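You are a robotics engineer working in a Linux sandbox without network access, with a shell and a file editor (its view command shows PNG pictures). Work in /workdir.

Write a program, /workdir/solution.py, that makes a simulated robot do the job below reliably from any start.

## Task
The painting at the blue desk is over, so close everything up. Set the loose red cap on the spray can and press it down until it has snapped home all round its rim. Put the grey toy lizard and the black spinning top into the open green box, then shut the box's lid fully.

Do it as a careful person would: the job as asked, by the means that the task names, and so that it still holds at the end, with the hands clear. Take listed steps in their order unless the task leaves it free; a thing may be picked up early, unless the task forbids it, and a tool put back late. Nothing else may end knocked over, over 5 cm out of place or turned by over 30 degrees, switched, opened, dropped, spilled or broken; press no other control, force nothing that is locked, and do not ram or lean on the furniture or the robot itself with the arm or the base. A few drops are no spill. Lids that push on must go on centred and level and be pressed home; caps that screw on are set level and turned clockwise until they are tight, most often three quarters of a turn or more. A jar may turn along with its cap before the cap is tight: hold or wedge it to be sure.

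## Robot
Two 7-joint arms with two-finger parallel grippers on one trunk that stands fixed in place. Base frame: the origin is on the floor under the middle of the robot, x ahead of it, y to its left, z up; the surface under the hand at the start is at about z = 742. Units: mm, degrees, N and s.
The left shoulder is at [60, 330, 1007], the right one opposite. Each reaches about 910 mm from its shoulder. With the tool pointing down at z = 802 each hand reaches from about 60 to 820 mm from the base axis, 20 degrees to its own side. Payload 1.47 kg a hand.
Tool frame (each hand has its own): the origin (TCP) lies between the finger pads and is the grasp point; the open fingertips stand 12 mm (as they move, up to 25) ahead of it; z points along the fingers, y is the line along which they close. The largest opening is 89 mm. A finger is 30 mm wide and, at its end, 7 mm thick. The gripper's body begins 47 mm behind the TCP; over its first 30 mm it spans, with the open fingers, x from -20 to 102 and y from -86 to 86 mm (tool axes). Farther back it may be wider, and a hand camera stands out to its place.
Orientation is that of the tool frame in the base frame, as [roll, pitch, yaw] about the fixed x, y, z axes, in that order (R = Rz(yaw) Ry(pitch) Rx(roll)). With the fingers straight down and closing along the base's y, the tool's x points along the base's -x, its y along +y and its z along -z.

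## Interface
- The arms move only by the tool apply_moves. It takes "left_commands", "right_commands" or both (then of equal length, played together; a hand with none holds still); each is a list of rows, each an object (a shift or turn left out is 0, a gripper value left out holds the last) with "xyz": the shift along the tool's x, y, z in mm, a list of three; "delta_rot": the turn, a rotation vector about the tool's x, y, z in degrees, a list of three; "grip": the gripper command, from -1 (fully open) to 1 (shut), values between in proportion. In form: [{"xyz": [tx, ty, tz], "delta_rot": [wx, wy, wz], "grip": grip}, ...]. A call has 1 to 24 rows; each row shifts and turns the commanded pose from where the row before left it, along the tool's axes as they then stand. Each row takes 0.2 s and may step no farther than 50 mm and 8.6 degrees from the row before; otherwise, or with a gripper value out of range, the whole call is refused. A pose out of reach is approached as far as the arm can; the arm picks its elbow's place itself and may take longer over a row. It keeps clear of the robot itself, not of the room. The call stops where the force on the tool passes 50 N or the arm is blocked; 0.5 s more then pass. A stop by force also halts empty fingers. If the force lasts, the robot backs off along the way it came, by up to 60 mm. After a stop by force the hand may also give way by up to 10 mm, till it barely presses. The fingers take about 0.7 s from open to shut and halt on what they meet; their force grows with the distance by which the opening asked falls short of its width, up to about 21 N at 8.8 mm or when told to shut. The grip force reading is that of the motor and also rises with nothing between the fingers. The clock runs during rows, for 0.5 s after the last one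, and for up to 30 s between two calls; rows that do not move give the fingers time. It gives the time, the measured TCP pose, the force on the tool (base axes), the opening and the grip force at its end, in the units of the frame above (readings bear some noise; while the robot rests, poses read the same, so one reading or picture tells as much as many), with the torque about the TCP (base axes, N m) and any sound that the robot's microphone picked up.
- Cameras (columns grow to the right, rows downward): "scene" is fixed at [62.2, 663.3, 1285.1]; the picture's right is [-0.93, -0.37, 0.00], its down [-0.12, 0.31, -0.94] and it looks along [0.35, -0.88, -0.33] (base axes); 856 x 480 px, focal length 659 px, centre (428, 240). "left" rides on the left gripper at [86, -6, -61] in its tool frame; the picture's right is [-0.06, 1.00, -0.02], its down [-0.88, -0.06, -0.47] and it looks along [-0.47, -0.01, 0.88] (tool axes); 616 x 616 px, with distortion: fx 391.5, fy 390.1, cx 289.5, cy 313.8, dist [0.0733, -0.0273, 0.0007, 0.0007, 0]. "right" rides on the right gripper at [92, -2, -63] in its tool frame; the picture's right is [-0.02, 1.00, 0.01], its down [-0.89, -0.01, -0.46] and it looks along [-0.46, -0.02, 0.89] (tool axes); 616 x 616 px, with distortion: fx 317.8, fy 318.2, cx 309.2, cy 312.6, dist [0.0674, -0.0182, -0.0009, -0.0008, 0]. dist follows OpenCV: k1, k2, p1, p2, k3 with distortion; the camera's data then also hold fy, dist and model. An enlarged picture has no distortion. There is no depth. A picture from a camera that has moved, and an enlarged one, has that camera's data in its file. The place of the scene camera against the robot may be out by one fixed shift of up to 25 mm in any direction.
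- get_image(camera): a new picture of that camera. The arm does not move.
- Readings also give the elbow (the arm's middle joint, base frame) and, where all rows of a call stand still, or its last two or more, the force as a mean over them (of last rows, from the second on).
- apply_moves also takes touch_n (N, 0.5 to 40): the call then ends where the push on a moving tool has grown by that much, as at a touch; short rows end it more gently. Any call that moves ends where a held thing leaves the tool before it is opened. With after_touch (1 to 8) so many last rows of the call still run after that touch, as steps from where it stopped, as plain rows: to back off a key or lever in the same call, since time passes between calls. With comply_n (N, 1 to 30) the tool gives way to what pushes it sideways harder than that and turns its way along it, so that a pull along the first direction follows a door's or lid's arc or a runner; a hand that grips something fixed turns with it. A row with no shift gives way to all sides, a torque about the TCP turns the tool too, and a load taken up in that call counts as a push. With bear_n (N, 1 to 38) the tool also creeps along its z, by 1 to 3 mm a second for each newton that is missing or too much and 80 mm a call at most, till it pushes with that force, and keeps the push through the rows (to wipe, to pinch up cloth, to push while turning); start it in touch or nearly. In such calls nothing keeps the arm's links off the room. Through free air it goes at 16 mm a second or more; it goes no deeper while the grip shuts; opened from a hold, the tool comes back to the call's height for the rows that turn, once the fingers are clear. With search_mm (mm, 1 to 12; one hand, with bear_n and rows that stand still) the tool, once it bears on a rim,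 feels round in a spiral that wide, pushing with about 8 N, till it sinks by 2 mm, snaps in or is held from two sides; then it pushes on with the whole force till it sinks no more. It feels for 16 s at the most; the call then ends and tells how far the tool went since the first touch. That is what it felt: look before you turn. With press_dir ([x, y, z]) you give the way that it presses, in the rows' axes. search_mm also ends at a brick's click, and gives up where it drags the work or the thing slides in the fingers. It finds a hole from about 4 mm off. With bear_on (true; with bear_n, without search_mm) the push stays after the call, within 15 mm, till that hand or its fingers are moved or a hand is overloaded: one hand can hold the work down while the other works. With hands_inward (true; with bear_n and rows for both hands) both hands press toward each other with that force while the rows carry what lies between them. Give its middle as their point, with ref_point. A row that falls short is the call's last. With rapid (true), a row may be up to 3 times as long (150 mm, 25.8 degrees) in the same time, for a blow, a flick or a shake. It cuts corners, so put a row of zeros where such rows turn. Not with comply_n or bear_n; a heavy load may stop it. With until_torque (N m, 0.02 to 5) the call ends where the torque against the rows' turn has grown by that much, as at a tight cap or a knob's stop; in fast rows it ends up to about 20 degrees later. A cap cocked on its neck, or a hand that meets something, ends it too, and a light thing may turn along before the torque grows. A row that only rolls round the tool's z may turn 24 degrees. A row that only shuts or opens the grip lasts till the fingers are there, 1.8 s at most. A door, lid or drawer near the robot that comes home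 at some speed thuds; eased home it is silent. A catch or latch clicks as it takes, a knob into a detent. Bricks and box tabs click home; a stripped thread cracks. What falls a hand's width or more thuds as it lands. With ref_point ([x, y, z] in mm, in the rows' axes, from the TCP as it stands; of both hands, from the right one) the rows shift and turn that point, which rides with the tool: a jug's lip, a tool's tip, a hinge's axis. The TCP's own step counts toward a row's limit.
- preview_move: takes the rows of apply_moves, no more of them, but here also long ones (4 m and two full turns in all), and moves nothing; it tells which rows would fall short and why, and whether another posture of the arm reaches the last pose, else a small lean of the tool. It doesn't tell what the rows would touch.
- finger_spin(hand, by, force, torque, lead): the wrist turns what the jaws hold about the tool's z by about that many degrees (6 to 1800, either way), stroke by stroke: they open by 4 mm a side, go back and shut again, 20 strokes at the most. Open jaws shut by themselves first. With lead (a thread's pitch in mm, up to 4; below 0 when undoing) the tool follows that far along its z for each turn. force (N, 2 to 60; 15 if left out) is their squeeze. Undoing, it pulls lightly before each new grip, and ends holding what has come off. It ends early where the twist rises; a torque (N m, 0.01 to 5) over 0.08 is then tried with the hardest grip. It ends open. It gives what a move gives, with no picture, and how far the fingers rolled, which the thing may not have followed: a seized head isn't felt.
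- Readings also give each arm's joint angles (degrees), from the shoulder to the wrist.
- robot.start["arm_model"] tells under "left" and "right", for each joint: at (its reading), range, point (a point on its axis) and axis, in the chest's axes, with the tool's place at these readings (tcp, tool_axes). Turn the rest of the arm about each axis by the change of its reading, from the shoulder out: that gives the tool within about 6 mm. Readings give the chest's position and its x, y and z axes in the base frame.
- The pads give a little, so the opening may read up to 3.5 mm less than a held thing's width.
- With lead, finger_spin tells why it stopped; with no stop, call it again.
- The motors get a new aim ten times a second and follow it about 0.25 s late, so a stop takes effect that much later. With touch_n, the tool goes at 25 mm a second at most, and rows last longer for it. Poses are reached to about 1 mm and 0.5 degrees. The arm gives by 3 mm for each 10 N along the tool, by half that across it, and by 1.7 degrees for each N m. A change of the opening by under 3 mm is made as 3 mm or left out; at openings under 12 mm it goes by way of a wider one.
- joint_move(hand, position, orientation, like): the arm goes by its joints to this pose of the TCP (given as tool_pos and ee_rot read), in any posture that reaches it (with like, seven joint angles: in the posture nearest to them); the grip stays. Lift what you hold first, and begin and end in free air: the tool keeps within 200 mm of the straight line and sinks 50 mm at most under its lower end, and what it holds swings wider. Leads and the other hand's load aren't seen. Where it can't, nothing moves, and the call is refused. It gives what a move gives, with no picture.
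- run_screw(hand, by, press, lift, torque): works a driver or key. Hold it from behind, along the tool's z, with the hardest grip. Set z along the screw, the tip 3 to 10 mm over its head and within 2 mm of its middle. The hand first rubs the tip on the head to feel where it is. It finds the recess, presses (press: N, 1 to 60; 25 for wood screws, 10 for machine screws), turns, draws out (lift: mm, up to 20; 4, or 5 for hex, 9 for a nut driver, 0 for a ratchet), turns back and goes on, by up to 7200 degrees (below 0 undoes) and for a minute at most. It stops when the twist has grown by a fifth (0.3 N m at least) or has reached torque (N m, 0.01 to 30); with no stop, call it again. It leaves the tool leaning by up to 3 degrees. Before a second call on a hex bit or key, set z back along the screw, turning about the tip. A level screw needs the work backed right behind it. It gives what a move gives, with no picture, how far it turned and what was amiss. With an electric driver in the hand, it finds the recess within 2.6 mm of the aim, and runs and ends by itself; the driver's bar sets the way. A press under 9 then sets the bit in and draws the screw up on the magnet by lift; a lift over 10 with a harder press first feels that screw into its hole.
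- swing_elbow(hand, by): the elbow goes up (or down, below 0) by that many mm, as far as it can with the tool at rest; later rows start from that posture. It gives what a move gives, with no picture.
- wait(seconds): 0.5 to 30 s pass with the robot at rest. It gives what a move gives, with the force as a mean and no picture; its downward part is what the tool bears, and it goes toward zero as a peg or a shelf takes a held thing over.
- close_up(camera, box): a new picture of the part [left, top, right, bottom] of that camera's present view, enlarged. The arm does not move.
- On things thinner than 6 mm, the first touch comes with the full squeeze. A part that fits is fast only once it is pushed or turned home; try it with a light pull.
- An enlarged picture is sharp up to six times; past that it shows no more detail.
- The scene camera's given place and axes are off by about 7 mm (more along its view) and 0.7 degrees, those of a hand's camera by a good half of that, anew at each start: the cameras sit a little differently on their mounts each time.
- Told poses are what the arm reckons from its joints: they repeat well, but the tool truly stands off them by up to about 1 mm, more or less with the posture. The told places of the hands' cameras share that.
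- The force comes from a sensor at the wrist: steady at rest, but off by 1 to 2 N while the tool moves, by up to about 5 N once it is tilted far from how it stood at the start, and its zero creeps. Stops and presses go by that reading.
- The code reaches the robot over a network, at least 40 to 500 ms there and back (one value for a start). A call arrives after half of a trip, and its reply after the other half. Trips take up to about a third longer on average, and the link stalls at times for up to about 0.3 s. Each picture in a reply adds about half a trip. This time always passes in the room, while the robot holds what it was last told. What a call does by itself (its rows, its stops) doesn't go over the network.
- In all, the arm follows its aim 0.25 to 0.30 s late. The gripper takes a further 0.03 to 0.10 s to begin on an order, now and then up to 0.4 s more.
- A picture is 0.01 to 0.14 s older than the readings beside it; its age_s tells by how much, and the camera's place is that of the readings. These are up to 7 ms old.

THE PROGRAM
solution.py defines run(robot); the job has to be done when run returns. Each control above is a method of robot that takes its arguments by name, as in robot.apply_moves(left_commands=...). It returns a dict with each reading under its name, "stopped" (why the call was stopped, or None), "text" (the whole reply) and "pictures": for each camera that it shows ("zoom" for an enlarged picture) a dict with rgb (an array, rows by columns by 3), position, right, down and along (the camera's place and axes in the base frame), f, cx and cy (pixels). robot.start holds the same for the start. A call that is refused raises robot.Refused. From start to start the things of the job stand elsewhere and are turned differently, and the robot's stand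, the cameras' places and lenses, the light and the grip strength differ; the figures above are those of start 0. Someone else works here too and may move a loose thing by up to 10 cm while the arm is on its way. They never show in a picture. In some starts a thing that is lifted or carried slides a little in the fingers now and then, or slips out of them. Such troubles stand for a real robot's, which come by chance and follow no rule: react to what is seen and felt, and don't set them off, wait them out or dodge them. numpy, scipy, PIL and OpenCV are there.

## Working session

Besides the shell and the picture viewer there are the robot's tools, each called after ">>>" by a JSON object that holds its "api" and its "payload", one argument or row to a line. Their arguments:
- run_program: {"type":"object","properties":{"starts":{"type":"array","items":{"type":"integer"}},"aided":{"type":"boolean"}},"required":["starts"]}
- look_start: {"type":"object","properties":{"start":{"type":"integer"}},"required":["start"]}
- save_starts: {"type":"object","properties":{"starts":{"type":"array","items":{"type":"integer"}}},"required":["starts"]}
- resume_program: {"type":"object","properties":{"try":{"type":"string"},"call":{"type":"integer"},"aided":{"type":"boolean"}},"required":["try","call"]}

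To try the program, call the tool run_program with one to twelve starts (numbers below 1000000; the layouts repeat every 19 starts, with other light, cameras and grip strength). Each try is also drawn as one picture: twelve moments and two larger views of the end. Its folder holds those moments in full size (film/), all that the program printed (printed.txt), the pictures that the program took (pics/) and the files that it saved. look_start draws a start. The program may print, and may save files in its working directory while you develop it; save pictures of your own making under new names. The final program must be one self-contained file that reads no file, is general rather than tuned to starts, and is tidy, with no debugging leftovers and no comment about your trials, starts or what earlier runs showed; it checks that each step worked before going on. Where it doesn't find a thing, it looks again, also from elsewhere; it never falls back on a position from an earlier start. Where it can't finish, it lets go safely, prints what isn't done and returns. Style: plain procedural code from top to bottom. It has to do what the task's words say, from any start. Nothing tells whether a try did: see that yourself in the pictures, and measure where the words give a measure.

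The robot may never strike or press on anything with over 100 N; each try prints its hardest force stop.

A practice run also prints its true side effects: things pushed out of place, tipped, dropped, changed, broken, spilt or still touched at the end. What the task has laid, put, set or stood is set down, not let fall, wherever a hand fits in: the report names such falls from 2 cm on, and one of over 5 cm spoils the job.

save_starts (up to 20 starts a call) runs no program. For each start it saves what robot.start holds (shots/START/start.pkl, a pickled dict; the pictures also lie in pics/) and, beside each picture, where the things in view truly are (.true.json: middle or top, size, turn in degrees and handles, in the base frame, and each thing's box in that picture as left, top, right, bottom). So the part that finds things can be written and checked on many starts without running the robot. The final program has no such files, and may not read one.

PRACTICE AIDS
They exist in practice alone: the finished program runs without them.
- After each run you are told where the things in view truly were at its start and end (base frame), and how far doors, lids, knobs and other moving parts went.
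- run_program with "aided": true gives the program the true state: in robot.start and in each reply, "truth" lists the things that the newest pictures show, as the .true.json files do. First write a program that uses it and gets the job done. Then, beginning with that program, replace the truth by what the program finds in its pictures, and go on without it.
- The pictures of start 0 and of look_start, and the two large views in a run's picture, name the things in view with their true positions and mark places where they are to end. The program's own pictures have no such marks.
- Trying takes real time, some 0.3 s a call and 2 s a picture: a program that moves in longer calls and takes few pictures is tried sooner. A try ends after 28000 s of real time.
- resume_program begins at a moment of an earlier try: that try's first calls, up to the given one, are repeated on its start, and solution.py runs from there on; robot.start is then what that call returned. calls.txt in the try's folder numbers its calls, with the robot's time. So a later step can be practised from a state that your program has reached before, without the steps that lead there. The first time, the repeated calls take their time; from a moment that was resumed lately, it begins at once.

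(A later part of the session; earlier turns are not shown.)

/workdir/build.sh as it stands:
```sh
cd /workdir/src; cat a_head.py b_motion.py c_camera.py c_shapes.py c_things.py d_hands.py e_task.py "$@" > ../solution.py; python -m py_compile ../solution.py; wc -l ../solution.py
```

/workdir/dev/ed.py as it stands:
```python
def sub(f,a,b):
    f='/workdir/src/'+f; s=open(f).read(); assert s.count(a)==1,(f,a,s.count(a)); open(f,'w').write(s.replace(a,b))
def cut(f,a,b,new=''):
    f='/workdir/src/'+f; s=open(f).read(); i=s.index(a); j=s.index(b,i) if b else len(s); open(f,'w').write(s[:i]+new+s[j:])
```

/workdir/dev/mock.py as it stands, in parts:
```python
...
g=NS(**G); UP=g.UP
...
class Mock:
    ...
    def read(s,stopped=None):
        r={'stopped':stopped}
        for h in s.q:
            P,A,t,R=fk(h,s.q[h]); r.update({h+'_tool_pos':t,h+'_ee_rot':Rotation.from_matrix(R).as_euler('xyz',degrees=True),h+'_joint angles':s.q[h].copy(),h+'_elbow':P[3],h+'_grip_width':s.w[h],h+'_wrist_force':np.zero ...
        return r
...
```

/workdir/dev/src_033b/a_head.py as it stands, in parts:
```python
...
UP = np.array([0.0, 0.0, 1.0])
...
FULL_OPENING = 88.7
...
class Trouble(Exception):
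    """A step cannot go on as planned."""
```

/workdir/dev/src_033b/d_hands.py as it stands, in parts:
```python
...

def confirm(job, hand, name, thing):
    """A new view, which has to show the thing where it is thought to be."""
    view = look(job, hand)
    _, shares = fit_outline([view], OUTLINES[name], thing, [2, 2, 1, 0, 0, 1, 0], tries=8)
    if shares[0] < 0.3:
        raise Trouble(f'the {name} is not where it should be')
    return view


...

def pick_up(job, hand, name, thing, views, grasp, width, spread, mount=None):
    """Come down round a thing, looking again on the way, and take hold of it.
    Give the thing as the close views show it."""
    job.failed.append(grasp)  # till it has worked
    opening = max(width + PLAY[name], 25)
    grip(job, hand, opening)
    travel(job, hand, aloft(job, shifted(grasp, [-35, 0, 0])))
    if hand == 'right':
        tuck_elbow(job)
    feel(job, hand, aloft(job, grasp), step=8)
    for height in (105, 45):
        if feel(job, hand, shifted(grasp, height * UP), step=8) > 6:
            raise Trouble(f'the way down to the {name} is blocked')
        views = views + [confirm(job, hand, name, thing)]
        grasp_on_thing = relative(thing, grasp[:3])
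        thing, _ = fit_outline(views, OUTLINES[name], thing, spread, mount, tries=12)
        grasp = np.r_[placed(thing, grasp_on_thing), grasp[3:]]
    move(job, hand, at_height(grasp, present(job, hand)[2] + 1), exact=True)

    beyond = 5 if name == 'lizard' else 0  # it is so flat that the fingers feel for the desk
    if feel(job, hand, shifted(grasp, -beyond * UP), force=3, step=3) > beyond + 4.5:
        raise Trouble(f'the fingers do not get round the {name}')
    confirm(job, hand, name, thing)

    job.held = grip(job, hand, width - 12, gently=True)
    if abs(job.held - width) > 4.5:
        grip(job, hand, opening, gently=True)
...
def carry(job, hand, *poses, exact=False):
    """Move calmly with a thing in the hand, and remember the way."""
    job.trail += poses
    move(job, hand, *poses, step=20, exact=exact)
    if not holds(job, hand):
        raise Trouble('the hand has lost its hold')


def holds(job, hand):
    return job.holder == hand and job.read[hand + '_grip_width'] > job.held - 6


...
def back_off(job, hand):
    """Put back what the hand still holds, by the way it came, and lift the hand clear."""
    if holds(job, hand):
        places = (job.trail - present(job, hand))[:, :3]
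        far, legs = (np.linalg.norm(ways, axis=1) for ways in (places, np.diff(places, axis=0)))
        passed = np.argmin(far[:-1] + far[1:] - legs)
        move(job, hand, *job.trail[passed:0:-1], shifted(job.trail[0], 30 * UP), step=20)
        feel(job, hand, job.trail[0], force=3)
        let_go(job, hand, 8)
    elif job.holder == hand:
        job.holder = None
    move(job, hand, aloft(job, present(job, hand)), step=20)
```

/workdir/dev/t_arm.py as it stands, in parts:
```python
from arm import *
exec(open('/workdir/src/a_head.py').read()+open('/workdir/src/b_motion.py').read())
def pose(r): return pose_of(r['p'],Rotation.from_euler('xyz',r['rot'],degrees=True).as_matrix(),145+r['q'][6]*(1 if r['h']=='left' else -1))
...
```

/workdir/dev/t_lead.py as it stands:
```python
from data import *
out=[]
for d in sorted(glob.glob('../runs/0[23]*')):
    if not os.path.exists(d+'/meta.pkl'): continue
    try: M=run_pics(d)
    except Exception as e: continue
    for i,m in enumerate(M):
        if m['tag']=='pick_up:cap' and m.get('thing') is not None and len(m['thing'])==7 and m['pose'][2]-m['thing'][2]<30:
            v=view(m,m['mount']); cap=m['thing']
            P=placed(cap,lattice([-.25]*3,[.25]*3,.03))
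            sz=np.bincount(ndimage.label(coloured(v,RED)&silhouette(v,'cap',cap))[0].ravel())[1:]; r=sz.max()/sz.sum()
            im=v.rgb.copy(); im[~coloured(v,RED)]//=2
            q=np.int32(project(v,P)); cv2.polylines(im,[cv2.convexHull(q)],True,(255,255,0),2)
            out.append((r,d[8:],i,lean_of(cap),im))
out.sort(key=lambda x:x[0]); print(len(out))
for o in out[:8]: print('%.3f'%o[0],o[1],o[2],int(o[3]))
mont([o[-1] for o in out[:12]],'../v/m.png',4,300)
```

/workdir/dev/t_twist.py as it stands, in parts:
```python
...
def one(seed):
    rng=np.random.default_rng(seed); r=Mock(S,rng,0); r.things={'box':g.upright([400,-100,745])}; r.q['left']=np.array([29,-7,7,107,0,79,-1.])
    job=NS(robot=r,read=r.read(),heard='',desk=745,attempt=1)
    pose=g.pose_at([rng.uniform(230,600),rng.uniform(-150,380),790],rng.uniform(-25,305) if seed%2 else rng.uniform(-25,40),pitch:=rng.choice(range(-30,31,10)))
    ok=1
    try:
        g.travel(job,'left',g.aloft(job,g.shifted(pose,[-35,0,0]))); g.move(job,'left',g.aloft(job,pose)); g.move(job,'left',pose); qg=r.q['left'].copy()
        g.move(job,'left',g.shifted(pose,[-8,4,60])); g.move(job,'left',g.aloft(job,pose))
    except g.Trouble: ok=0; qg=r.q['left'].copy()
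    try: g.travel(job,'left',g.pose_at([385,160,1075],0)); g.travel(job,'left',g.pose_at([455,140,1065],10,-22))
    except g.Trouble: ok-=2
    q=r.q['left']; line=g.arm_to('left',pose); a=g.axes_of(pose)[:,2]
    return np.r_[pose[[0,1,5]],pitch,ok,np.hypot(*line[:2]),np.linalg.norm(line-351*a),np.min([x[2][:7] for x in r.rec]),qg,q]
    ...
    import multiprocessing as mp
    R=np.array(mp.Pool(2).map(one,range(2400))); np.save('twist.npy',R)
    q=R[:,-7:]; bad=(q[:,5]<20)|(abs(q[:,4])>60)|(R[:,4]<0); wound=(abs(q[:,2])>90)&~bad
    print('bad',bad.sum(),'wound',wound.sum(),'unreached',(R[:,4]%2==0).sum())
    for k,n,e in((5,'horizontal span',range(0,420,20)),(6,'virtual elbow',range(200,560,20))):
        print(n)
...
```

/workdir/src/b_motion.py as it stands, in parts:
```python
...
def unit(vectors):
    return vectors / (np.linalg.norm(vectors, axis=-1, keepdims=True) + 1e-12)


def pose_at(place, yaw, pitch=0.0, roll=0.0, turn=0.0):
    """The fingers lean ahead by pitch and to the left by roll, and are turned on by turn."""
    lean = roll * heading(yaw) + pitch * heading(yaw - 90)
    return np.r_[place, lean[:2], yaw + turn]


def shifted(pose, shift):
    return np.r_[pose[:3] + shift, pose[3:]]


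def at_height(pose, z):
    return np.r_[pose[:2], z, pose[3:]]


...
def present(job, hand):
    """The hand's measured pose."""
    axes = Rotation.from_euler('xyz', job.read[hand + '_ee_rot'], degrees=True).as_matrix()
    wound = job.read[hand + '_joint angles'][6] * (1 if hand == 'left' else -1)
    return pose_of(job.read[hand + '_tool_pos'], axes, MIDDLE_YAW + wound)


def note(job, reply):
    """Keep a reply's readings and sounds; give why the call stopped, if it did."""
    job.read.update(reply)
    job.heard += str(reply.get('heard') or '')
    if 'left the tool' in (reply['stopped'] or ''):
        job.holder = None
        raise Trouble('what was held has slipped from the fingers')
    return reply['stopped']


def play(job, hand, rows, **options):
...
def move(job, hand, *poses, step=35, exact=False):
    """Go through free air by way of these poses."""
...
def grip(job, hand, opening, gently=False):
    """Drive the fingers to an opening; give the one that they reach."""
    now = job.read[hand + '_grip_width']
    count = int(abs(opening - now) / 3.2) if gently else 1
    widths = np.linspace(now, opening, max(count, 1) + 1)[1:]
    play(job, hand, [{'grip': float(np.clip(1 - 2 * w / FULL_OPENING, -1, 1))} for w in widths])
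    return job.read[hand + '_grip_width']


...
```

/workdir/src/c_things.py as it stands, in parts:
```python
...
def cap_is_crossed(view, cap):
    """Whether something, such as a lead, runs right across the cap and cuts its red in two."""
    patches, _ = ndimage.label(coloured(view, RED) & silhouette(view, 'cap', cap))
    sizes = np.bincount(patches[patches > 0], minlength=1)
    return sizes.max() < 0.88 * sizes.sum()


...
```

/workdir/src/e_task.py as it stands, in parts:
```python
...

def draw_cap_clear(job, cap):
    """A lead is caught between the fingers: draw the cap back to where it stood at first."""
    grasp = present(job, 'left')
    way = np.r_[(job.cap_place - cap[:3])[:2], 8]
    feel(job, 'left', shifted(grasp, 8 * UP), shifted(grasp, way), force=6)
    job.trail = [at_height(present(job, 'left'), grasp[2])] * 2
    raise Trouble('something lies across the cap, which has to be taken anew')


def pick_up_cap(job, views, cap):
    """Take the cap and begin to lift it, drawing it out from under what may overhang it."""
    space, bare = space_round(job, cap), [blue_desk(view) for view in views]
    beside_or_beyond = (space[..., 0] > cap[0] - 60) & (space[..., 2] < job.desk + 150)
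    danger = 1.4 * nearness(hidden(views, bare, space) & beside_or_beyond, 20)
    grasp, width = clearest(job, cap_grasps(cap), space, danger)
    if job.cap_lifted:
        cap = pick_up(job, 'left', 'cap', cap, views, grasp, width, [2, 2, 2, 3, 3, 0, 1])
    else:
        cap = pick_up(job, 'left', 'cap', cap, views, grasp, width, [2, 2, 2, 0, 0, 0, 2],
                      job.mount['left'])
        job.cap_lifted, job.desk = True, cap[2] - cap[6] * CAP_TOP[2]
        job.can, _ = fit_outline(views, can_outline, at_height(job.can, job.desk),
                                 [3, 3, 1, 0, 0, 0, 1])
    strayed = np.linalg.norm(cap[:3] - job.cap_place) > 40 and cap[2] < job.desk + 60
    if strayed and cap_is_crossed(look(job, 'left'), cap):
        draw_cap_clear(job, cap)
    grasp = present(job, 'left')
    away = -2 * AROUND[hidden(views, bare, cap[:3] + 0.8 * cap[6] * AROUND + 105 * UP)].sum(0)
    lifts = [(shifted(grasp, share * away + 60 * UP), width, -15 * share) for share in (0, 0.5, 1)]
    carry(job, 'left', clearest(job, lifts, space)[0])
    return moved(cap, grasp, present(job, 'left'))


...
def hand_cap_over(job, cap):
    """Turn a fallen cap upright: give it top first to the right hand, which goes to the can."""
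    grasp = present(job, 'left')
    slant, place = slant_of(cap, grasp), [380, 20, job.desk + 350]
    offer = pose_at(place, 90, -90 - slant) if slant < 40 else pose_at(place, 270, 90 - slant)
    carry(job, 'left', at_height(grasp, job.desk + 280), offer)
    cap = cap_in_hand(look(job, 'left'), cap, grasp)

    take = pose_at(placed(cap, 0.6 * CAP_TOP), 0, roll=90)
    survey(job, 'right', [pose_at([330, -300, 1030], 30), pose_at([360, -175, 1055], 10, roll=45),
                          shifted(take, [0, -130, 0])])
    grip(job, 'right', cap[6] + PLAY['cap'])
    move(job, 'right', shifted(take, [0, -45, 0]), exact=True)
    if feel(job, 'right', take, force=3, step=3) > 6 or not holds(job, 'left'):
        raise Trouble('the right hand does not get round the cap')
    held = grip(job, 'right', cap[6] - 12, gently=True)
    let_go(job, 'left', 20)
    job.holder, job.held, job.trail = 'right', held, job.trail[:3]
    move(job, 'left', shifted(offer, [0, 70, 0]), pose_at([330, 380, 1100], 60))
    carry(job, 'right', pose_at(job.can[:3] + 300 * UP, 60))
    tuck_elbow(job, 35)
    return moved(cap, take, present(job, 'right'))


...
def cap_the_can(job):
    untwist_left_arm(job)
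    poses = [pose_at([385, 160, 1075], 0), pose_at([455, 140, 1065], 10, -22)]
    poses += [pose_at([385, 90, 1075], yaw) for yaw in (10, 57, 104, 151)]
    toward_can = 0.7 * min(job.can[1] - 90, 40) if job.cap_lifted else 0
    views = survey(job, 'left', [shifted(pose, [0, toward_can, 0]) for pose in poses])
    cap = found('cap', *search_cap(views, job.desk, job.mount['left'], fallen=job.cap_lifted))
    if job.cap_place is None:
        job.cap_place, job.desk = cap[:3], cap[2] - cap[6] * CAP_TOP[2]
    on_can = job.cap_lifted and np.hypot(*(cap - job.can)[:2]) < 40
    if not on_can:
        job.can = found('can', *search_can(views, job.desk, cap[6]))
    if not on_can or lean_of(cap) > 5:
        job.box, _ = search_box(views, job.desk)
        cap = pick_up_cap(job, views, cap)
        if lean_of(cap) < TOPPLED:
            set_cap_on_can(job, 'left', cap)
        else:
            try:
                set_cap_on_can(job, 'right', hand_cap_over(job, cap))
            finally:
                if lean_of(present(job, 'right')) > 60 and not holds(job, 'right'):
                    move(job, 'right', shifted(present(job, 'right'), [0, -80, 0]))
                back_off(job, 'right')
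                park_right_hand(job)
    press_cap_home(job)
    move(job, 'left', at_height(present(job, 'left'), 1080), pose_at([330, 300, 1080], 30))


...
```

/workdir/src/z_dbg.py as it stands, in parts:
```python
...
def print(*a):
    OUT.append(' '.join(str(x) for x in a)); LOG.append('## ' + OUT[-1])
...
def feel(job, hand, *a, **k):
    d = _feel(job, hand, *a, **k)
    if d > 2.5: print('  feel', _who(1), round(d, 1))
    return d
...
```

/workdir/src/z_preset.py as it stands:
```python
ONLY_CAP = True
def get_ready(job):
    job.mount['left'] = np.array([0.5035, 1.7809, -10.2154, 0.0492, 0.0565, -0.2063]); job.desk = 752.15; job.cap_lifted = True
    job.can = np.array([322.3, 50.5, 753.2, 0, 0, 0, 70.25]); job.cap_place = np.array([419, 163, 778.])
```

View /workdir/v/m.png

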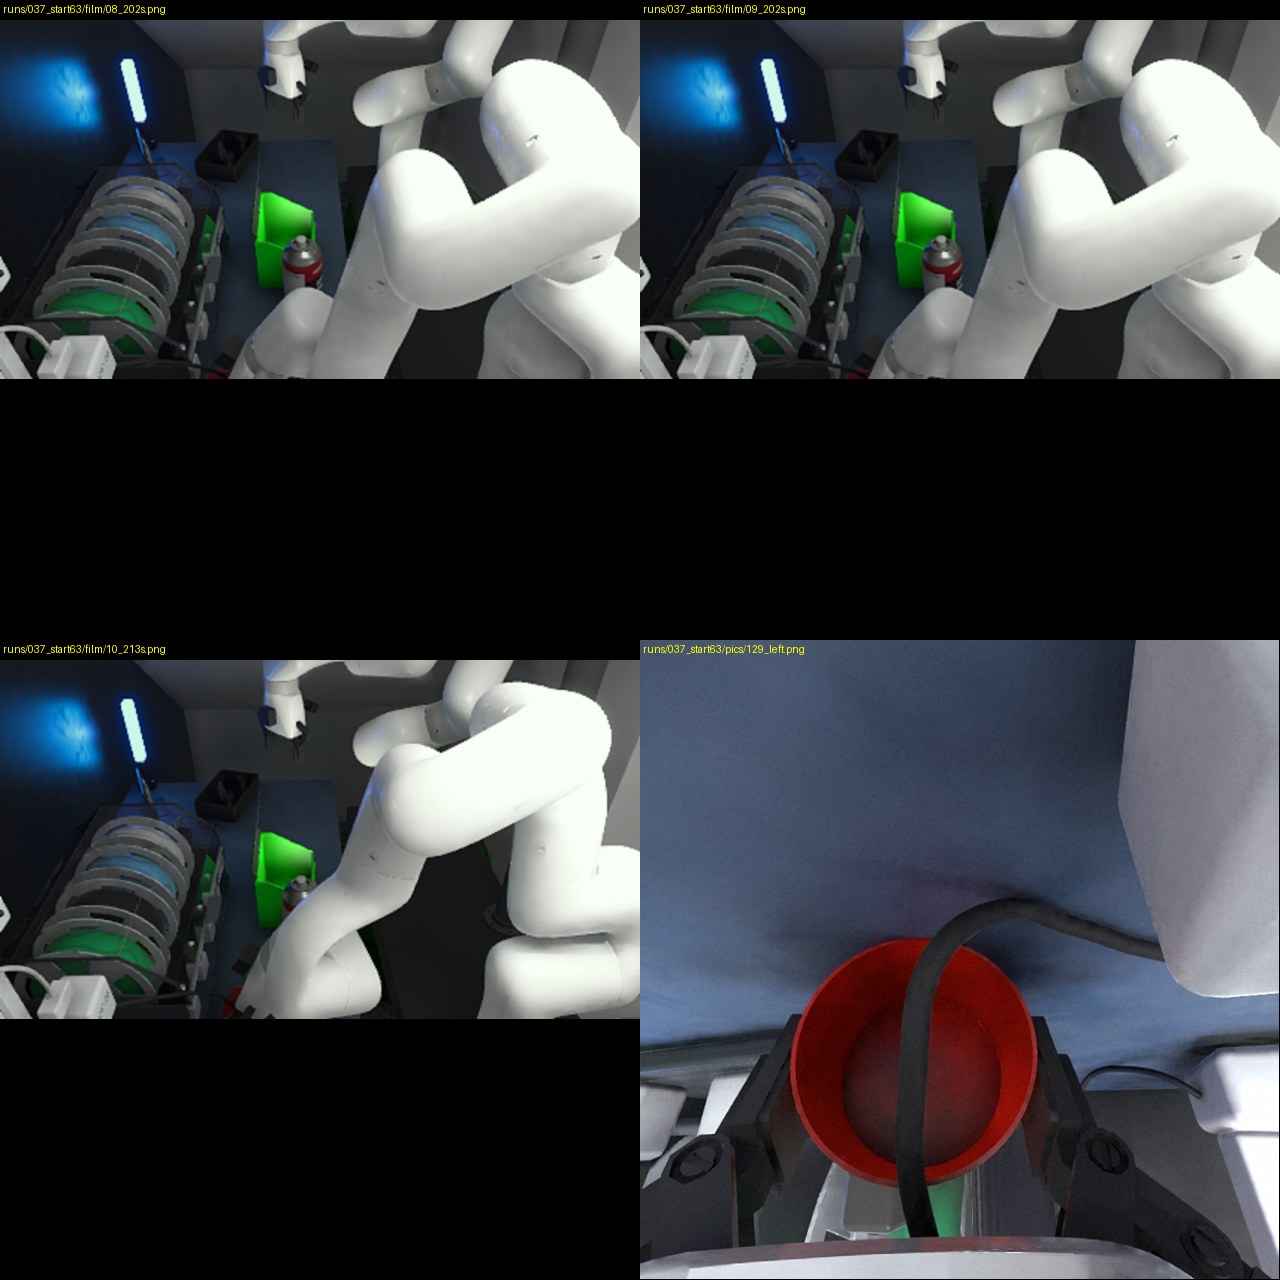

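```bash
cd /workdir/dev; python - <<'E'
from ed import *
cut('e_task.py','def draw_cap_clear','def pick_up_cap')
cut('e_task.py',"    strayed = np","    grasp = present(job, 'left')\n    away")
sub('d_hands.py','''def pick_up(job, hand, name,''','''def push_lead_aside(job, cap):
    """Come down anew on the side where the cap first stood, and push with the back of a finger."""
    here = present(job, 'left')
    aside = np.r_[(job.cap_place - cap[:3])[:2], 0]
    aside = unit(aside) * min(np.linalg.norm(aside), 75)
    way = [120 * UP, 120 * UP + aside, 15 * UP + aside, 15 * UP]
    if feel(job, 'left', *(shifted(here, shift) for shift in way), step=8) > 6:
        raise Trouble('what lies across the cap does not give way')


def pick_up(job, hand, name,''')
sub('d_hands.py','''    move(job, hand, at_height(grasp, present(job, hand)[2] + 1), exact=True)
''','''    under_lead = name == 'cap' and job.attempt > 0 and cap_is_crossed(views[-1], thing)
    if under_lead:
        push_lead_aside(job, thing)
    move(job, hand, at_height(grasp, present(job, hand)[2] + 1), exact=True)
''')
sub('d_hands.py','''    confirm(job, hand, name, thing)

    job.held''','''    view = confirm(job, hand, name, thing)
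    if under_lead and cap_is_crossed(view, thing):
        raise Trouble('something lies across the cap')

    job.held''')
E
cd ..; cat >> src/z_preset.py <<'E'
_ctc = cap_the_can
def cap_the_can(job):
    job.attempt += 2; _ctc(job)
ATTEMPTS = 4
E
bash build.sh z_dbg.py z_preset.py; cd dev; export OMP_NUM_THREADS=1; sed -i "s/and m\['pose'\]\[2\]-m\['thing'\]\[2\]<30/and 30<m['pose'][2]-m['thing'][2]<90/" t_lead.py; python t_lead.py
```

```text
1309 ../solution.pyTraceback (most recent call last):
  File "/workdir/dev/t_lead.py", line 11, in <module>
    sz=np.bincount(ndimage.label(coloured(v,RED)&silhouette(v,'cap',cap))[0].ravel())[1:]; r=sz.max()/sz.sum()
                                                                                             ~~~~~~^^
    return umr_maximum(a, axis, None, out, keepdims, initial, where)
ValueError: zero-size array to reduction operation maximum which has no identity
```

>>> {"api": "resume_program", "payload": {
  "try": "034_start63",
  "call": 66,
  "aided": true
}}

```text
start 63: the program ran to its end; ended at 230 s after 47 calls; force stops 0; side effects: spray paint/cap is still touched; picture: runs/038_start63/film.png
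truly, at the start (base frame, mm): spray can middle [323.0, 51.0, 846.0], turned -105.0 degrees; toy lizard middle [619.0, -415.0, 756.0], turned -90.0 degrees; green parts box inside top [348.0, -101.0, 754.0], turned -94.0 degrees; spinning top middle [599.0, -280.0, 777.0], turned -20.0 degrees; green parts box lid middle [400.0, -105.0, 930.0], turned to 112.0 degrees (shut 0.0, open 112.0); spool feeder lid middle [627.0, 39.0, 943.0], turned to -0.0 degrees (shut 0.0, open 72.0); green parts box middle [345.0, -101.0, 811.0], turned -94.0 degrees; filament spool middle [641.0, 84.0, 873.0], turned -4.0 degrees; filament spool middle [636.0, -4.0, 873.0], turned -4.0 degrees; lid middle [420.0, 164.0, 778.0], turned -118.0 degrees; filament spool middle [647.0, 171.0, 873.0], turned 175.0 degrees; gantry lead middle [481.0, 291.0, 830.0]
truly, at the end (base frame, mm): spray can middle [323.0, 51.0, 846.0], turned -105.0 degrees; toy lizard middle [619.0, -415.0, 756.0], turned -90.0 degrees; spinning top middle [599.0, -280.0, 777.0], turned -20.0 degrees; green parts box lid middle [400.0, -105.0, 930.0], turned to 112.0 degrees (shut 0.0, open 112.0); lid middle [372.0, 131.0, 1063.0], turned 91.0 degrees; model tower middle [486.0, -452.0, 783.0], turned -111.0 degrees; model tower middle [452.0, -546.0, 783.0], turned -31.0 degrees; black tray middle [488.0, -506.0, 776.0], turned -111.0 degrees; model tree middle [508.0, -513.0, 787.0], turned -71.0 degrees; toy lizard middle [538.0, -392.0, 756.0], turned -34.0 degrees; spool feeder lid middle [627.0, 39.0, 943.0], turned to -0.0 degrees (shut 0.0, open 72.0); gantry lead middle [475.0, 298.0, 829.0]; spool feeder dry button middle [470.0, -146.0, 785.0], slid to -0.0 (shut 0.0, open 3.0); filament spool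 middle [641.0, 84.0, 873.0], turned -4.0 degrees; green parts box middle [345.0, -101.0, 811.0], turned -94.0 degrees; nozzle tray middle [598.0, -312.0, 764.0], turned -99.0 degrees
truly, parts that move: green parts box lid turns from 0 (shut) to 112 (open) degrees: 112 at the start, 112 to 112 on the way, 112 at the end; spool feeder lid turns from 0 (shut) to 72 (open) degrees: -0 at the start, -0 to -0 on the way, -0 at the end; open printer preheat button slides from 0 (shut) to 3 (open) mm: -0 at the start, -0 to -0 on the way, -0 at the end; open printer gantry slides from -112 (shut) to 100 (open) mm: -0 at the start, -0.2 to -0 on the way, -0.2 at the end; spool feeder dry button slides from 0 (shut) to 3 (open) mm: -0 at the start, -0 to -0 on the way, -0 at the end; open printer power switch turns from 0 (shut) to 50 (open) degrees: 50 at the start, 50 to 50 on the way, 50 at the end
```

```bash
cd /workdir/dev; python sm.py 038; grep -E " lid:|## cap_the|joint_move" ../runs/038_start63/log.txt | sed -E 's/ e\[[^]]*\]//' | cut -c1-190 | head -40
```

```text
038_start63 Fcap95(t89) Fcan92 G(448,234 y-25 l30 w70) cap96 cap95 cap100 <<SLIP>>
   <<it found no way there; nothing moved>>
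   <<it found no way there; nothing moved>>
   <<Not done>>
1 apply_moves left t130.0 [428.6, 173.6, 1061.1] [180.0, 4.3, -53.3] w82.1 F[0.3, -0.2, 0.2] q[18, -12, 5, 113, -1, 82, -29]   | lid: 454 234 786 t90 y55 | spray can: 323 51 846 t0 y-105 | g
5 get_image left   | green parts box lid: 400 -105 930 n112
34 apply_moves left t210.7 [447.6, 235.2, 795.0] [-179.9, 30.0, 155.0] w83.2 F[-0.2, 0.6, 1.8] q[151, -6, -149, 164, -26, -19, -176]   | lid: 453 233 786 t90 y55
37 apply_moves left t215.4 [446.9, 236.3, 795.1] [-179.8, 29.8, 155.4] w69.5 F[-0.3, 0.4, 1.6] q[154, -6, -152, 163, -28, -19, -174] stopped in row 5 (left hand): the held t  | lid: 453 233 
## cap_the_can: what was held has slipped from the fingers
38 apply_moves left t218.9 [445.6, 235.9, 1042.1] [-179.6, 29.9, 155.4] w69.5 F[-0.3, 1.3, -0.3] q[130, 18, -137, 118, -145, -52, -46]   | lid: 452 233 1032 t90 y65
39 apply_moves left t224.9 [370.8, 129.8, 1074.3] [179.7, 0.2, -160.0] w69.5 F[-0.5, 0.4, -0.1] q[93, 32, -92, 91, -147, -90, 20]   | lid: 372 131 1062 t120 y91 | nozzle tray: 598 -312 764 t
## cap_the_can: it found no way there; nothing moved
41 apply_moves left t226.7 [369.8, 130.1, 1075.5] [-179.7, 0.0, -159.6] w69.5 F[0.0, 0.0, 0.2] q[93, 32, -92, 91, -147, -89, 20]   | lid: 371 131 1063 t120 y92
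## cap_the_can: it found no way there; nothing moved
43 apply_moves left t228.5 [371.2, 129.8, 1075.2] [179.6, -0.2, -160.1] w69.5 F[0.1, 0.1, -0.3] q[92, 32, -91, 90, -147, -90, 20]   | lid: 372 131 1063 t120 y91
## cap_the_can: it found no way there; nothing moved
```

```bash
cd /workdir/runs; python - <<'E'
import glob,re
o=[]
for f in sorted(glob.glob('*/log.txt')):
    w={}
    for l in open(f):
        m=re.match(r'\d+ apply_moves (\w+) .*? w(\S+) ',l)
        if m:
            if 'the held' in l and 'forced' not in l: o.append(f'{f[:3]}/{f[9:11]}:{w.get(m[1])}>{m[2]}')
            w[m[1]]=m[2]
print(*o)
E
grep -h -B1 -A8 " 7$" 0[23]*/log.txt | head -0; for f in 023_start29 023_start26 022_start27; do grep -oE "left t.* w[0-9]\.[0-9] " $f/log.txt | awk '{print $NF}' | uniq | tr '\n' ' '; echo; done; tail -12 038_start63/calls.txt
```

```text
013/0/:49.6>39.1 014/3/:39.9>29.3 015/1/:49.6>38.4 015/4/:60.8>50.4 015/6/:70.3>60.0 016/7/:40.0>27.6 017/15:65.2>53.2 017/7/:40.0>29.2 017/8/:40.2>27.7 017/9/:40.0>29.1 018/9/:40.0>29.1 019/19:40.0>28.3 019/19:40.0>27.6 019/19:49.6>38.4 019/19:23.6>10.3 019/22:64.4>51.5 023/24:68.0>57.2 025/36:40.0>28.3 025/36:40.0>28.3 025/36:40.0>29.1 028/39:68.0>57.2 028/42:68.0>57.2 029/42:62.0>49.1 029/42:49.7>38.4 030/48:22.0>9.1 030/48:39.9>27.7 030/49:60.1>49.7 030/49:49.7>38.5 030/49:49.7>38.5 030/49:23.7>9.6 031/56:22.0>11.2 033/61:61.9>51.1 033/62:49.6>38.4 033/63:41.1>38.5 034/58:60.8>50.4 034/58:49.3>38.9 034/58:23.0>10.4 034/61:22.0>10.1 034/63:70.8>58.3 038/63:83.2>69.5
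w7.3 w0.0 
w8.5 w6.8 w0.0 
w8.4 w8.0 
99 205.8 s apply_moves
100 210.7 s apply_moves
101 212.0 s wait
102 212.1 s get_image
103 215.4 s apply_moves
104 218.9 s apply_moves
105 224.9 s apply_moves
106 225.9 s apply_moves
107 226.7 s apply_moves
108 227.7 s apply_moves
109 228.5 s apply_moves
110 229.5 s apply_moves
```

```bash
cd /workdir/dev; python - <<'E'
from ed import *
sub('b_motion.py',"""    if 'left the tool' in (reply['stopped'] or ''):""","""    if job.holder and job.read[job.holder + '_grip_width'] < max(job.held - 8, 2):""")
sub('b_motion.py',"""    play(job, hand, [{'grip': float(np.clip(1 - 2 * w / FULL_OPENING, -1, 1))} for w in widths])
""","""    rows = [{'grip': float(np.clip(1 - 2 * width / FULL_OPENING, -1, 1))} for width in widths]
    if play(job, hand, rows):
        play(job, hand, rows[-1:])
""")
sub('d_hands.py',"""    if not holds(job, hand):
        raise Trouble('the hand has lost its hold')


def holds(job, hand):
    return job.holder == hand and job.read[hand + '_grip_width'] > job.held - 6
""","")
sub('d_hands.py',"    if holds(job, hand):","    if job.holder == hand:")
sub('d_hands.py',"""    elif job.holder == hand:
        job.holder = None
""","")
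sub('e_task.py'," > 6 or not holds(job, 'left'):"," > 6:")
sub('e_task.py',"and not holds(job, 'right'):","and job.holder != 'right':")
E
grep -n "holds(" ../src/[a-e]_*.py | grep -v task0; cd ..; cat > solution.py <<'E'
def run(robot):
    s = robot.start
    print(s['left_tool_pos'], s['left_joint angles'])
    for pos in ([370, 130, 1075], [394, 131, 1075], [420, 130, 1075], [394, 131, 1040], [350, 60, 1050], [300, 100, 1100]):
        try:
            r = robot.joint_move(hand='left', position=pos, orientation=[180, 0, -160], like=[35, -10, 0, 110, 0, 80, -120])
            print(pos, r['left_joint angles'], r['stopped'])
            break
        except robot.Refused as e:
            print(pos, 'refused', e)
E
```

```text
(no output)
```

>>> {"api": "resume_program", "payload": {
  "try": "038_start63",
  "call": 105,
  "aided": true
}}

```text
start 63: the program ran to its end; ended at 226 s after 6 calls; force stops 0; side effects: spray paint/cap is still touched; picture: runs/039_start63/film.png
truly, at the start (base frame, mm): spray can middle [323.0, 51.0, 846.0], turned -105.0 degrees; toy lizard middle [619.0, -415.0, 756.0], turned -90.0 degrees; green parts box inside top [348.0, -101.0, 754.0], turned -94.0 degrees; spinning top middle [599.0, -280.0, 777.0], turned -20.0 degrees; green parts box lid middle [400.0, -105.0, 930.0], turned to 112.0 degrees (shut 0.0, open 112.0); spool feeder lid middle [627.0, 39.0, 943.0], turned to -0.0 degrees (shut 0.0, open 72.0); green parts box middle [345.0, -101.0, 811.0], turned -94.0 degrees; filament spool middle [641.0, 84.0, 873.0], turned -4.0 degrees; filament spool middle [636.0, -4.0, 873.0], turned -4.0 degrees; lid middle [420.0, 164.0, 778.0], turned -118.0 degrees; filament spool middle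 [647.0, 171.0, 873.0], turned 175.0 degrees; gantry lead middle [481.0, 291.0, 830.0]
truly, at the end (base frame, mm): spray can middle [323.0, 51.0, 846.0], turned -105.0 degrees; toy lizard middle [619.0, -415.0, 756.0], turned -90.0 degrees; spinning top middle [599.0, -280.0, 777.0], turned -20.0 degrees; green parts box lid middle [400.0, -105.0, 930.0], turned to 112.0 degrees (shut 0.0, open 112.0); lid middle [371.0, 130.0, 1062.0], turned 90.0 degrees; model tower middle [486.0, -452.0, 783.0], turned -111.0 degrees; model tower middle [452.0, -546.0, 783.0], turned -31.0 degrees; black tray middle [488.0, -506.0, 776.0], turned -111.0 degrees; model tree middle [508.0, -513.0, 787.0], turned -71.0 degrees; toy lizard middle [538.0, -392.0, 756.0], turned -34.0 degrees; spool feeder lid middle [627.0, 39.0, 943.0], turned to -0.0 degrees (shut 0.0, open 72.0); gantry lead middle [475.0, 298.0, 829.0]; spool feeder dry button middle [470.0, -146.0, 785.0], slid to -0.0 (shut 0.0, open 3.0); filament spool middle [641.0, 84.0, 873.0], turned -4.0 degrees; green parts box middle [345.0, -101.0, 811.0], turned -94.0 degrees; nozzle tray middle [598.0, -312.0, 764.0], turned -99.0 degrees
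truly, parts that move: green parts box lid turns from 0 (shut) to 112 (open) degrees: 112 at the start, 112 to 112 on the way, 112 at the end; spool feeder lid turns from 0 (shut) to 72 (open) degrees: -0 at the start, -0 to -0 on the way, -0 at the end; open printer preheat button slides from 0 (shut) to 3 (open) mm: -0 at the start, -0 to -0 on the way, -0 at the end; open printer gantry slides from -112 (shut) to 100 (open) mm: -0 at the start, -0.2 to -0 on the way, -0.2 at the end; spool feeder dry button slides from 0 (shut) to 3 (open) mm: -0 at the start, -0 to -0 on the way, -0 at the end
[371.1, 129.3, 1074.1] [92.7, 32.6, -92.0, 91.1, -147.8, -90.2, 20.2]
[370, 130, 1075] refused it found no way there; nothing moved
[394, 131, 1075] refused it found no way there; nothing moved
[420, 130, 1075] refused it found no way there; nothing moved
[394, 131, 1040] refused it found no way there; nothing moved
[350, 60, 1050] refused it found no way there; nothing moved
[300, 100, 1100] refused it found no way there; nothing moved
```

```bash
cd /workdir/dev; export OMP_NUM_THREADS=1; python - <<'E'
s=open('t_twist.py').read()
a=s.index("    pose=g.pose_at("); b=s.index("    ok=1")
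s=s[:a]+"    pose=g.pose_at([rng.uniform(390,560),rng.uniform(0,300),rng.uniform(775,800)],rng.uniform(-25,20),pitch:=rng.choice([20,24,26,28,30]))\n"+s[b:]
a=s.index("    for k,n,e in")
s=s[:a]+"    for p in (20,24,26,28,30): m=R[:,3]==p; print(p,m.sum(),'bad',(bad&m).sum(),'wound',(wound&m).sum(),'unr',((R[:,4]%2==0)&m).sum(),'q6<0',((R[:,13]<0)&m).sum())\n"
open('t_twist2.py','w').write(s.replace('attempt=1','attempt=1,holder=None').replace('twist.npy','twist2.npy'))
E
python t_twist2.py; python sm.py 027_start38; python sm.py 030_start49 | head -3
```

```text
bad 42 wound 18 unreached 27
20 520 bad 1 wound 3 unr 2 q6<0 51
24 464 bad 4 wound 3 unr 3 q6<0 144
26 516 bad 13 wound 5 unr 8 q6<0 212
28 450 bad 10 wound 4 unr 7 q6<0 184
30 450 bad 14 wound 3 unr 7 q6<0 157
027_start38 Fcap100 Fcan87 G(447,139 y-20 l30 w63) cap100 cap100 cap83 L can53 held(0.5 0.1 -1.2 -0 0 81) f10.6 p-1.5snap cap95 h9.4 cap97 Fbox91 Fbox90 box80 c0 Fliz88 G(666,-396 y108 l0 w22) liz81 liz75 f7.3 liz53 box53 f10.4 box75 c8 Fbox87 box78 c8 Ftop73 G(667,-257 y75 l10 w50) top84! top74! top50! box73 f6.4 box80 c31 Fbox90 f18.5 p-4.7click box78 <<Done: th>>
030_start49 Fcap100 Fcan84 G(441,85 y-20 l30 w60) cap100 cap100 cap96 L <<SLIP>>
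   Fcap100 Fcan90 G(456,87 y-20 l20 w60) cap100 cap96 cap94 L(-2,0/-2,0) G(463,-6 y10 l19 w60) can61 held(0.2 0 -0.6 -0 0 96) f12.7 p-3.6snap cap97 h9.8 cap97 Fbox78 Fbox78 box84 c0 Fliz87 G(633,-454 y94 l0 w22) liz90! liz73 f5.9 liz56 box76 box82 c5 Fbox83 box85 c6 Ftop79 G(650,-318 y75 l10 w50) top81! top68 top46 <<SLIP>>
   Fbox86 box85 c6 Ftop68(t178) G(414,-312 y75 l10 w22) top70 top70 top62 box82 f18.1 box85 c21 Fbox85 f16.3 p-4.6click box80 <<Done: th>>
```

```bash
cd /workdir; bash build.sh z_dbg.py z_preset.py
```

```text
1303 ../solution.py
```

>>> {"api": "resume_program", "payload": {
  "try": "034_start63",
  "call": 66,
  "aided": true
}}

```text
start 63: the program ran to its end; ended at 594 s after 256 calls; force stops 0; side effects: none; picture: runs/040_start63/film.png
truly, at the start (base frame, mm): spray can middle [323.0, 51.0, 846.0], turned -105.0 degrees; toy lizard middle [619.0, -415.0, 756.0], turned -90.0 degrees; green parts box inside top [348.0, -101.0, 754.0], turned -94.0 degrees; spinning top middle [599.0, -280.0, 777.0], turned -20.0 degrees; green parts box lid middle [400.0, -105.0, 930.0], turned to 112.0 degrees (shut 0.0, open 112.0); spool feeder lid middle [627.0, 39.0, 943.0], turned to -0.0 degrees (shut 0.0, open 72.0); green parts box middle [345.0, -101.0, 811.0], turned -94.0 degrees; filament spool middle [641.0, 84.0, 873.0], turned -4.0 degrees; filament spool middle [636.0, -4.0, 873.0], turned -4.0 degrees; lid middle [420.0, 164.0, 778.0], turned -118.0 degrees; filament spool middle [647.0, 171.0, 873.0], turned 175.0 degrees; gantry lead middle [481.0, 291.0, 830.0]
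truly, at the end (base frame, mm): spray can middle [325.0, 50.0, 846.0], turned -104.0 degrees; toy lizard middle [619.0, -415.0, 756.0], turned -90.0 degrees; green parts box inside top [348.0, -101.0, 754.0], turned -94.0 degrees; spinning top middle [599.0, -280.0, 777.0], turned -20.0 degrees; green parts box lid middle [400.0, -105.0, 930.0], turned to 112.0 degrees (shut 0.0, open 112.0); model tower middle [486.0, -452.0, 783.0], turned -111.0 degrees; model tower middle [452.0, -546.0, 783.0], turned -31.0 degrees; black tray middle [488.0, -506.0, 776.0], turned -111.0 degrees; gantry lead middle [481.0, 295.0, 853.0]; model tree middle [508.0, -513.0, 787.0], turned -71.0 degrees; lid middle [325.0, 50.0, 936.0], turned 43.0 degrees; toy lizard middle [538.0, -392.0, 756.0], turned -34.0 degrees; open printer preheat button middle [355.0, 322.0, 776.0], slid to -0.0 (shut 0.0, open 3.0); open printer stop button middle [357.0, 350.0, 776.0], slid to -0.0 (shut 0.0, open 3.0); open printer start button middle [359.0, 378.0, 776.0], slid to -0.0 (shut 0.0, open 3.0); open printer next file button middle [361.0, 406.0, 776.0], slid to -0.0 (shut 0.0, open 3.0)
truly, parts that move: green parts box lid turns from 0 (shut) to 112 (open) degrees: 112 at the start, 112 to 112 on the way, 112 at the end; spool feeder lid turns from 0 (shut) to 72 (open) degrees: -0 at the start, -0 to -0 on the way, -0 at the end; open printer preheat button slides from 0 (shut) to 3 (open) mm: -0 at the start, -0 to -0 on the way, -0 at the end; open printer gantry slides from -112 (shut) to 100 (open) mm: -0 at the start, -0.3 to -0 on the way, -0.3 at the end; spool feeder dry button slides from 0 (shut) to 3 (open) mm: -0 at the start, -0 to -0 on the way, -0 at the end; open printer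 power switch turns from 0 (shut) to 50 (open) degrees: 50 at the start, 50 to 50 on the way, 50 at the end; open printer stop button slides from 0 (shut) to 3 (open) mm: -0 at the start, -0 to -0 on the way, -0 at the end; open printer start button slides from 0 (shut) to 3 (open) mm: -0 at the start, -0 to -0 on the way, -0 at the end
```

```bash
cd /workdir/dev; python sm.py 040; grep -E " lid:|## cap_the|joint_move" ../runs/040_start63/log.txt | sed -E 's/ e\[[^]]*\]//; s/ F\[[^]]*\]//; s/apply_moves //' | cut -c1-160 | head -30
```

```text
040_start63 Fcap96(t89) Fcan87 G(448,234 y-25 l30 w70) cap96 cap95 cap100! L(-5,3/-5,3) <<the left hand cannot reach [ 380.   20. 1102.]>>
   f27.6 Fcap100(t180) Fcan86 G(428,226 y68 l30 w7) cap93 cap80 cap76 <<the fingers have missed the cap>>
   Fcap100(t180) Fcan91 G(421,216 y84 l20 w7) cap97 cap86 cap80 L(-11,1/-11,1) held(-2.3 -1.4 -0.9 4.8 2.6 76) G(322,50 y60 l5 w68) can38 held(1.2 0.2 0 0.3 -1.7 90) f11.7 p-4.9snap cap93 h9.1 cap93 <<Done: ca>>
1 left t130.0 [428.6, 173.6, 1061.1] [180.0, 4.3, -53.3] w82.1 q[18, -12, 5, 113, -1, 82, -29]   | lid: 454 234 786 t90 y55 | spray can: 323 51 846 t0 y-105 | g
5 get_image left   | green parts box lid: 400 -105 930 n112
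34 left t213.7 [447.6, 235.7, 795.5] [179.7, 30.0, 154.6] w83.2 q[152, -6, -150, 164, -26, -19, -176]   | lid: 453 232 786 t90 y55
35 wait right   | lid: 454 235 785 t90 y55
36 get_image left   | lid: 454 234 785 t90 y55
37 left t218.2 [447.5, 236.0, 795.9] [179.4, 30.1, 154.5] w69.5 q[156, -5, -153, 164, -26, -19, -176]   | lid: 454 233 785 t90 y64
38 left t219.8 [443.1, 239.1, 854.5] [180.0, 30.3, 154.5] w69.5 q[138, 2, -144, 145, -119, -18, -86]   | lid: 449 236 843 t90 y64
39 left t225.3 [419.0, 152.0, 1059.2] [-163.3, -19.6, -91.7] w69.5 q[99, 36, -114, 113, -122, -78, 63]   | lid: 421 147 1051 t143 y157
40 left t228.8 [397.9, 75.3, 1083.2] [153.6, -0.8, 14.0] w69.5 q[91, 44, -108, 103, -111, -94, 175]   | lid: 400 72 1074 t122 y-107 | nozzle tray: 598 -312 764 
42 left t230.4 [396.8, 76.5, 1082.0] [153.6, -0.9, 14.5] w69.5 q[92, 44, -108, 103, -112, -94, 175]   | lid: 399 73 1073 t122 y-107
46 right t235.9 [330.2, -400.6, 955.3] [180.0, -0.4, -140.0] w88.9 q[-51, -45, 31, 151, 22, 71, 104]   | lid: 400 73 1073 t122 y-107
## cap_the_can: the left hand cannot reach [ 380.   20. 1102.]
48 left t242.5 [435.7, 216.1, 1039.5] [-162.0, 22.2, -170.7] w69.5 q[136, 15, -138, 117, -148, -53, -10]   | lid: 438 214 1030 t102 y85
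49 left t246.2 [446.9, 237.2, 826.3] [178.8, 29.7, 154.2] w69.5 q[141, 0, -147, 155, -81, -14, -127]   | lid: 450 236 817 t96 y61
50 left t247.5 [447.6, 237.6, 823.5] [178.3, 29.9, 153.8] w69.5 q[142, 0, -147, 158, -67, -14, -140] stopped in row 3 (left hand): the force   | lid: 451 236 81
51 left t249.6 [447.7, 237.7, 824.0] [178.2, 29.9, 153.7] w78.1 q[142, 0, -147, 158, -68, -14, -140]   | lid: 460 224 778 t180 y18
52 left t252.7 [447.2, 240.8, 1041.6] [179.4, 30.0, 154.4] w78.1 q[131, 17, -138, 118, -146, -51, -46]   | lid: 461 220 778 t180 y15
54 joint_move left t263.6 [369.6, 130.2, 1075.2] [179.9, 0.3, -160.0] w78.1 q[35, -21, -1, 120, 0, 81, -126]  
87 left t326.9 [428.3, 226.7, 796.1] [180.0, 29.7, -111.9] w11.7 q[31, 6, -3, 142, -44, 43, -47]   | lid: 456 218 778 t179 y13
88 left t328.5 [428.3, 226.6, 796.1] [180.0, 29.7, -111.9] w24.9 q[31, 6, -3, 142, -44, 43, -47]   | lid: 456 218 778 t180 y13
## cap_the_can: the fingers have missed the cap
122 left t399.5 [422.8, 218.2, 798.0] [179.6, 19.8, -95.8] w10.3 q[34, 6, -9, 140, -26, 43, -49]   | lid: 453 218 778 t179 y13
123 left t401.1 [410.9, 219.4, 857.8] [179.6, 19.8, -95.8] w10.3 q[35, -4, -8, 140, -23, 53, -52]   | lid: 441 219 838 t179 y13
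124 left t405.9 [380.2, 20.7, 1102.9] [179.5, -69.9, -89.2] w9.7 q[67, -34, -37, 143, 63, 42, -102]   | lid: 411 1 1098 t94 y3
125 wait right   | lid: 411 2 1098 t94 y3
127 right t409.7 [295.4, -299.8, 1030.5] [-179.7, -0.2, -138.1] w88.9 q[-57, -69, 35, 142, 33, 100, 101]   | lid: 411 1 1098 t94 y3
128 right t410.6 [295.3, -300.0, 1029.6] [-179.9, -0.3, -138.1] w88.9 q[-58, -69, 35, 142, 33, 100, 101]   | lid: 411 2 1099 t94 y3
129 wait right   | lid: 411 2 1098 t94 y3
131 right t414.8 [325.4, -174.6, 1056.2] [135.5, 8.5, -161.8] w88.9 q[-62, -50, 38, 138, 61, 117, 127]   | lid: 411 1 1099 t94 y3
134 swing_elbow right t417.7 [325.7, -174.8, 1056.2] [135.6, 8.5, -161.8] w88.9 q[-83, -66, 44, 136, 67, 137, 117]   | lid: 411 2 1098 t94 y3
```

```bash
cd /workdir/dev; export OMP_NUM_THREADS=1; sed -e 's/rng.uniform(390,560),rng.uniform(0,300),rng.uniform(775,800)\],rng.uniform(-25,20)/rng.uniform(420,520),rng.uniform(180,290),rng.uniform(780,800)],rng.uniform(-25,-10)/; s/range(2400)/range(700)/' t_twist2.py > t_twist3.py; python t_twist3.py; echo "lean only on the way down"; sed -e 's/g.aloft(job,g.shifted(pose,\[-35,0,0\]))); g.move(job,.left.,g.aloft(job,pose));/g.aloft(job,g.shifted(pose*[1,1,1,.5,.5,1],[-35,0,0])));g.move(job,"left",g.shifted(pose,105*UP));/' t_twist3.py > t_twist4.py; python t_twist4.py
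```

```text
bad 61 wound 19 unreached 70
20 157 bad 1 wound 0 unr 1 q6<0 53
24 122 bad 7 wound 2 unr 6 q6<0 118
26 154 bad 8 wound 5 unr 15 q6<0 153
28 133 bad 18 wound 7 unr 19 q6<0 128
30 134 bad 27 wound 5 unr 29 q6<0 125
lean only on the way down
bad 52 wound 18 unreached 66
20 157 bad 3 wound 1 unr 3 q6<0 55
24 122 bad 5 wound 1 unr 6 q6<0 120
26 154 bad 6 wound 4 unr 13 q6<0 152
28 133 bad 15 wound 7 unr 18 q6<0 124
30 134 bad 23 wound 5 unr 26 q6<0 130
```

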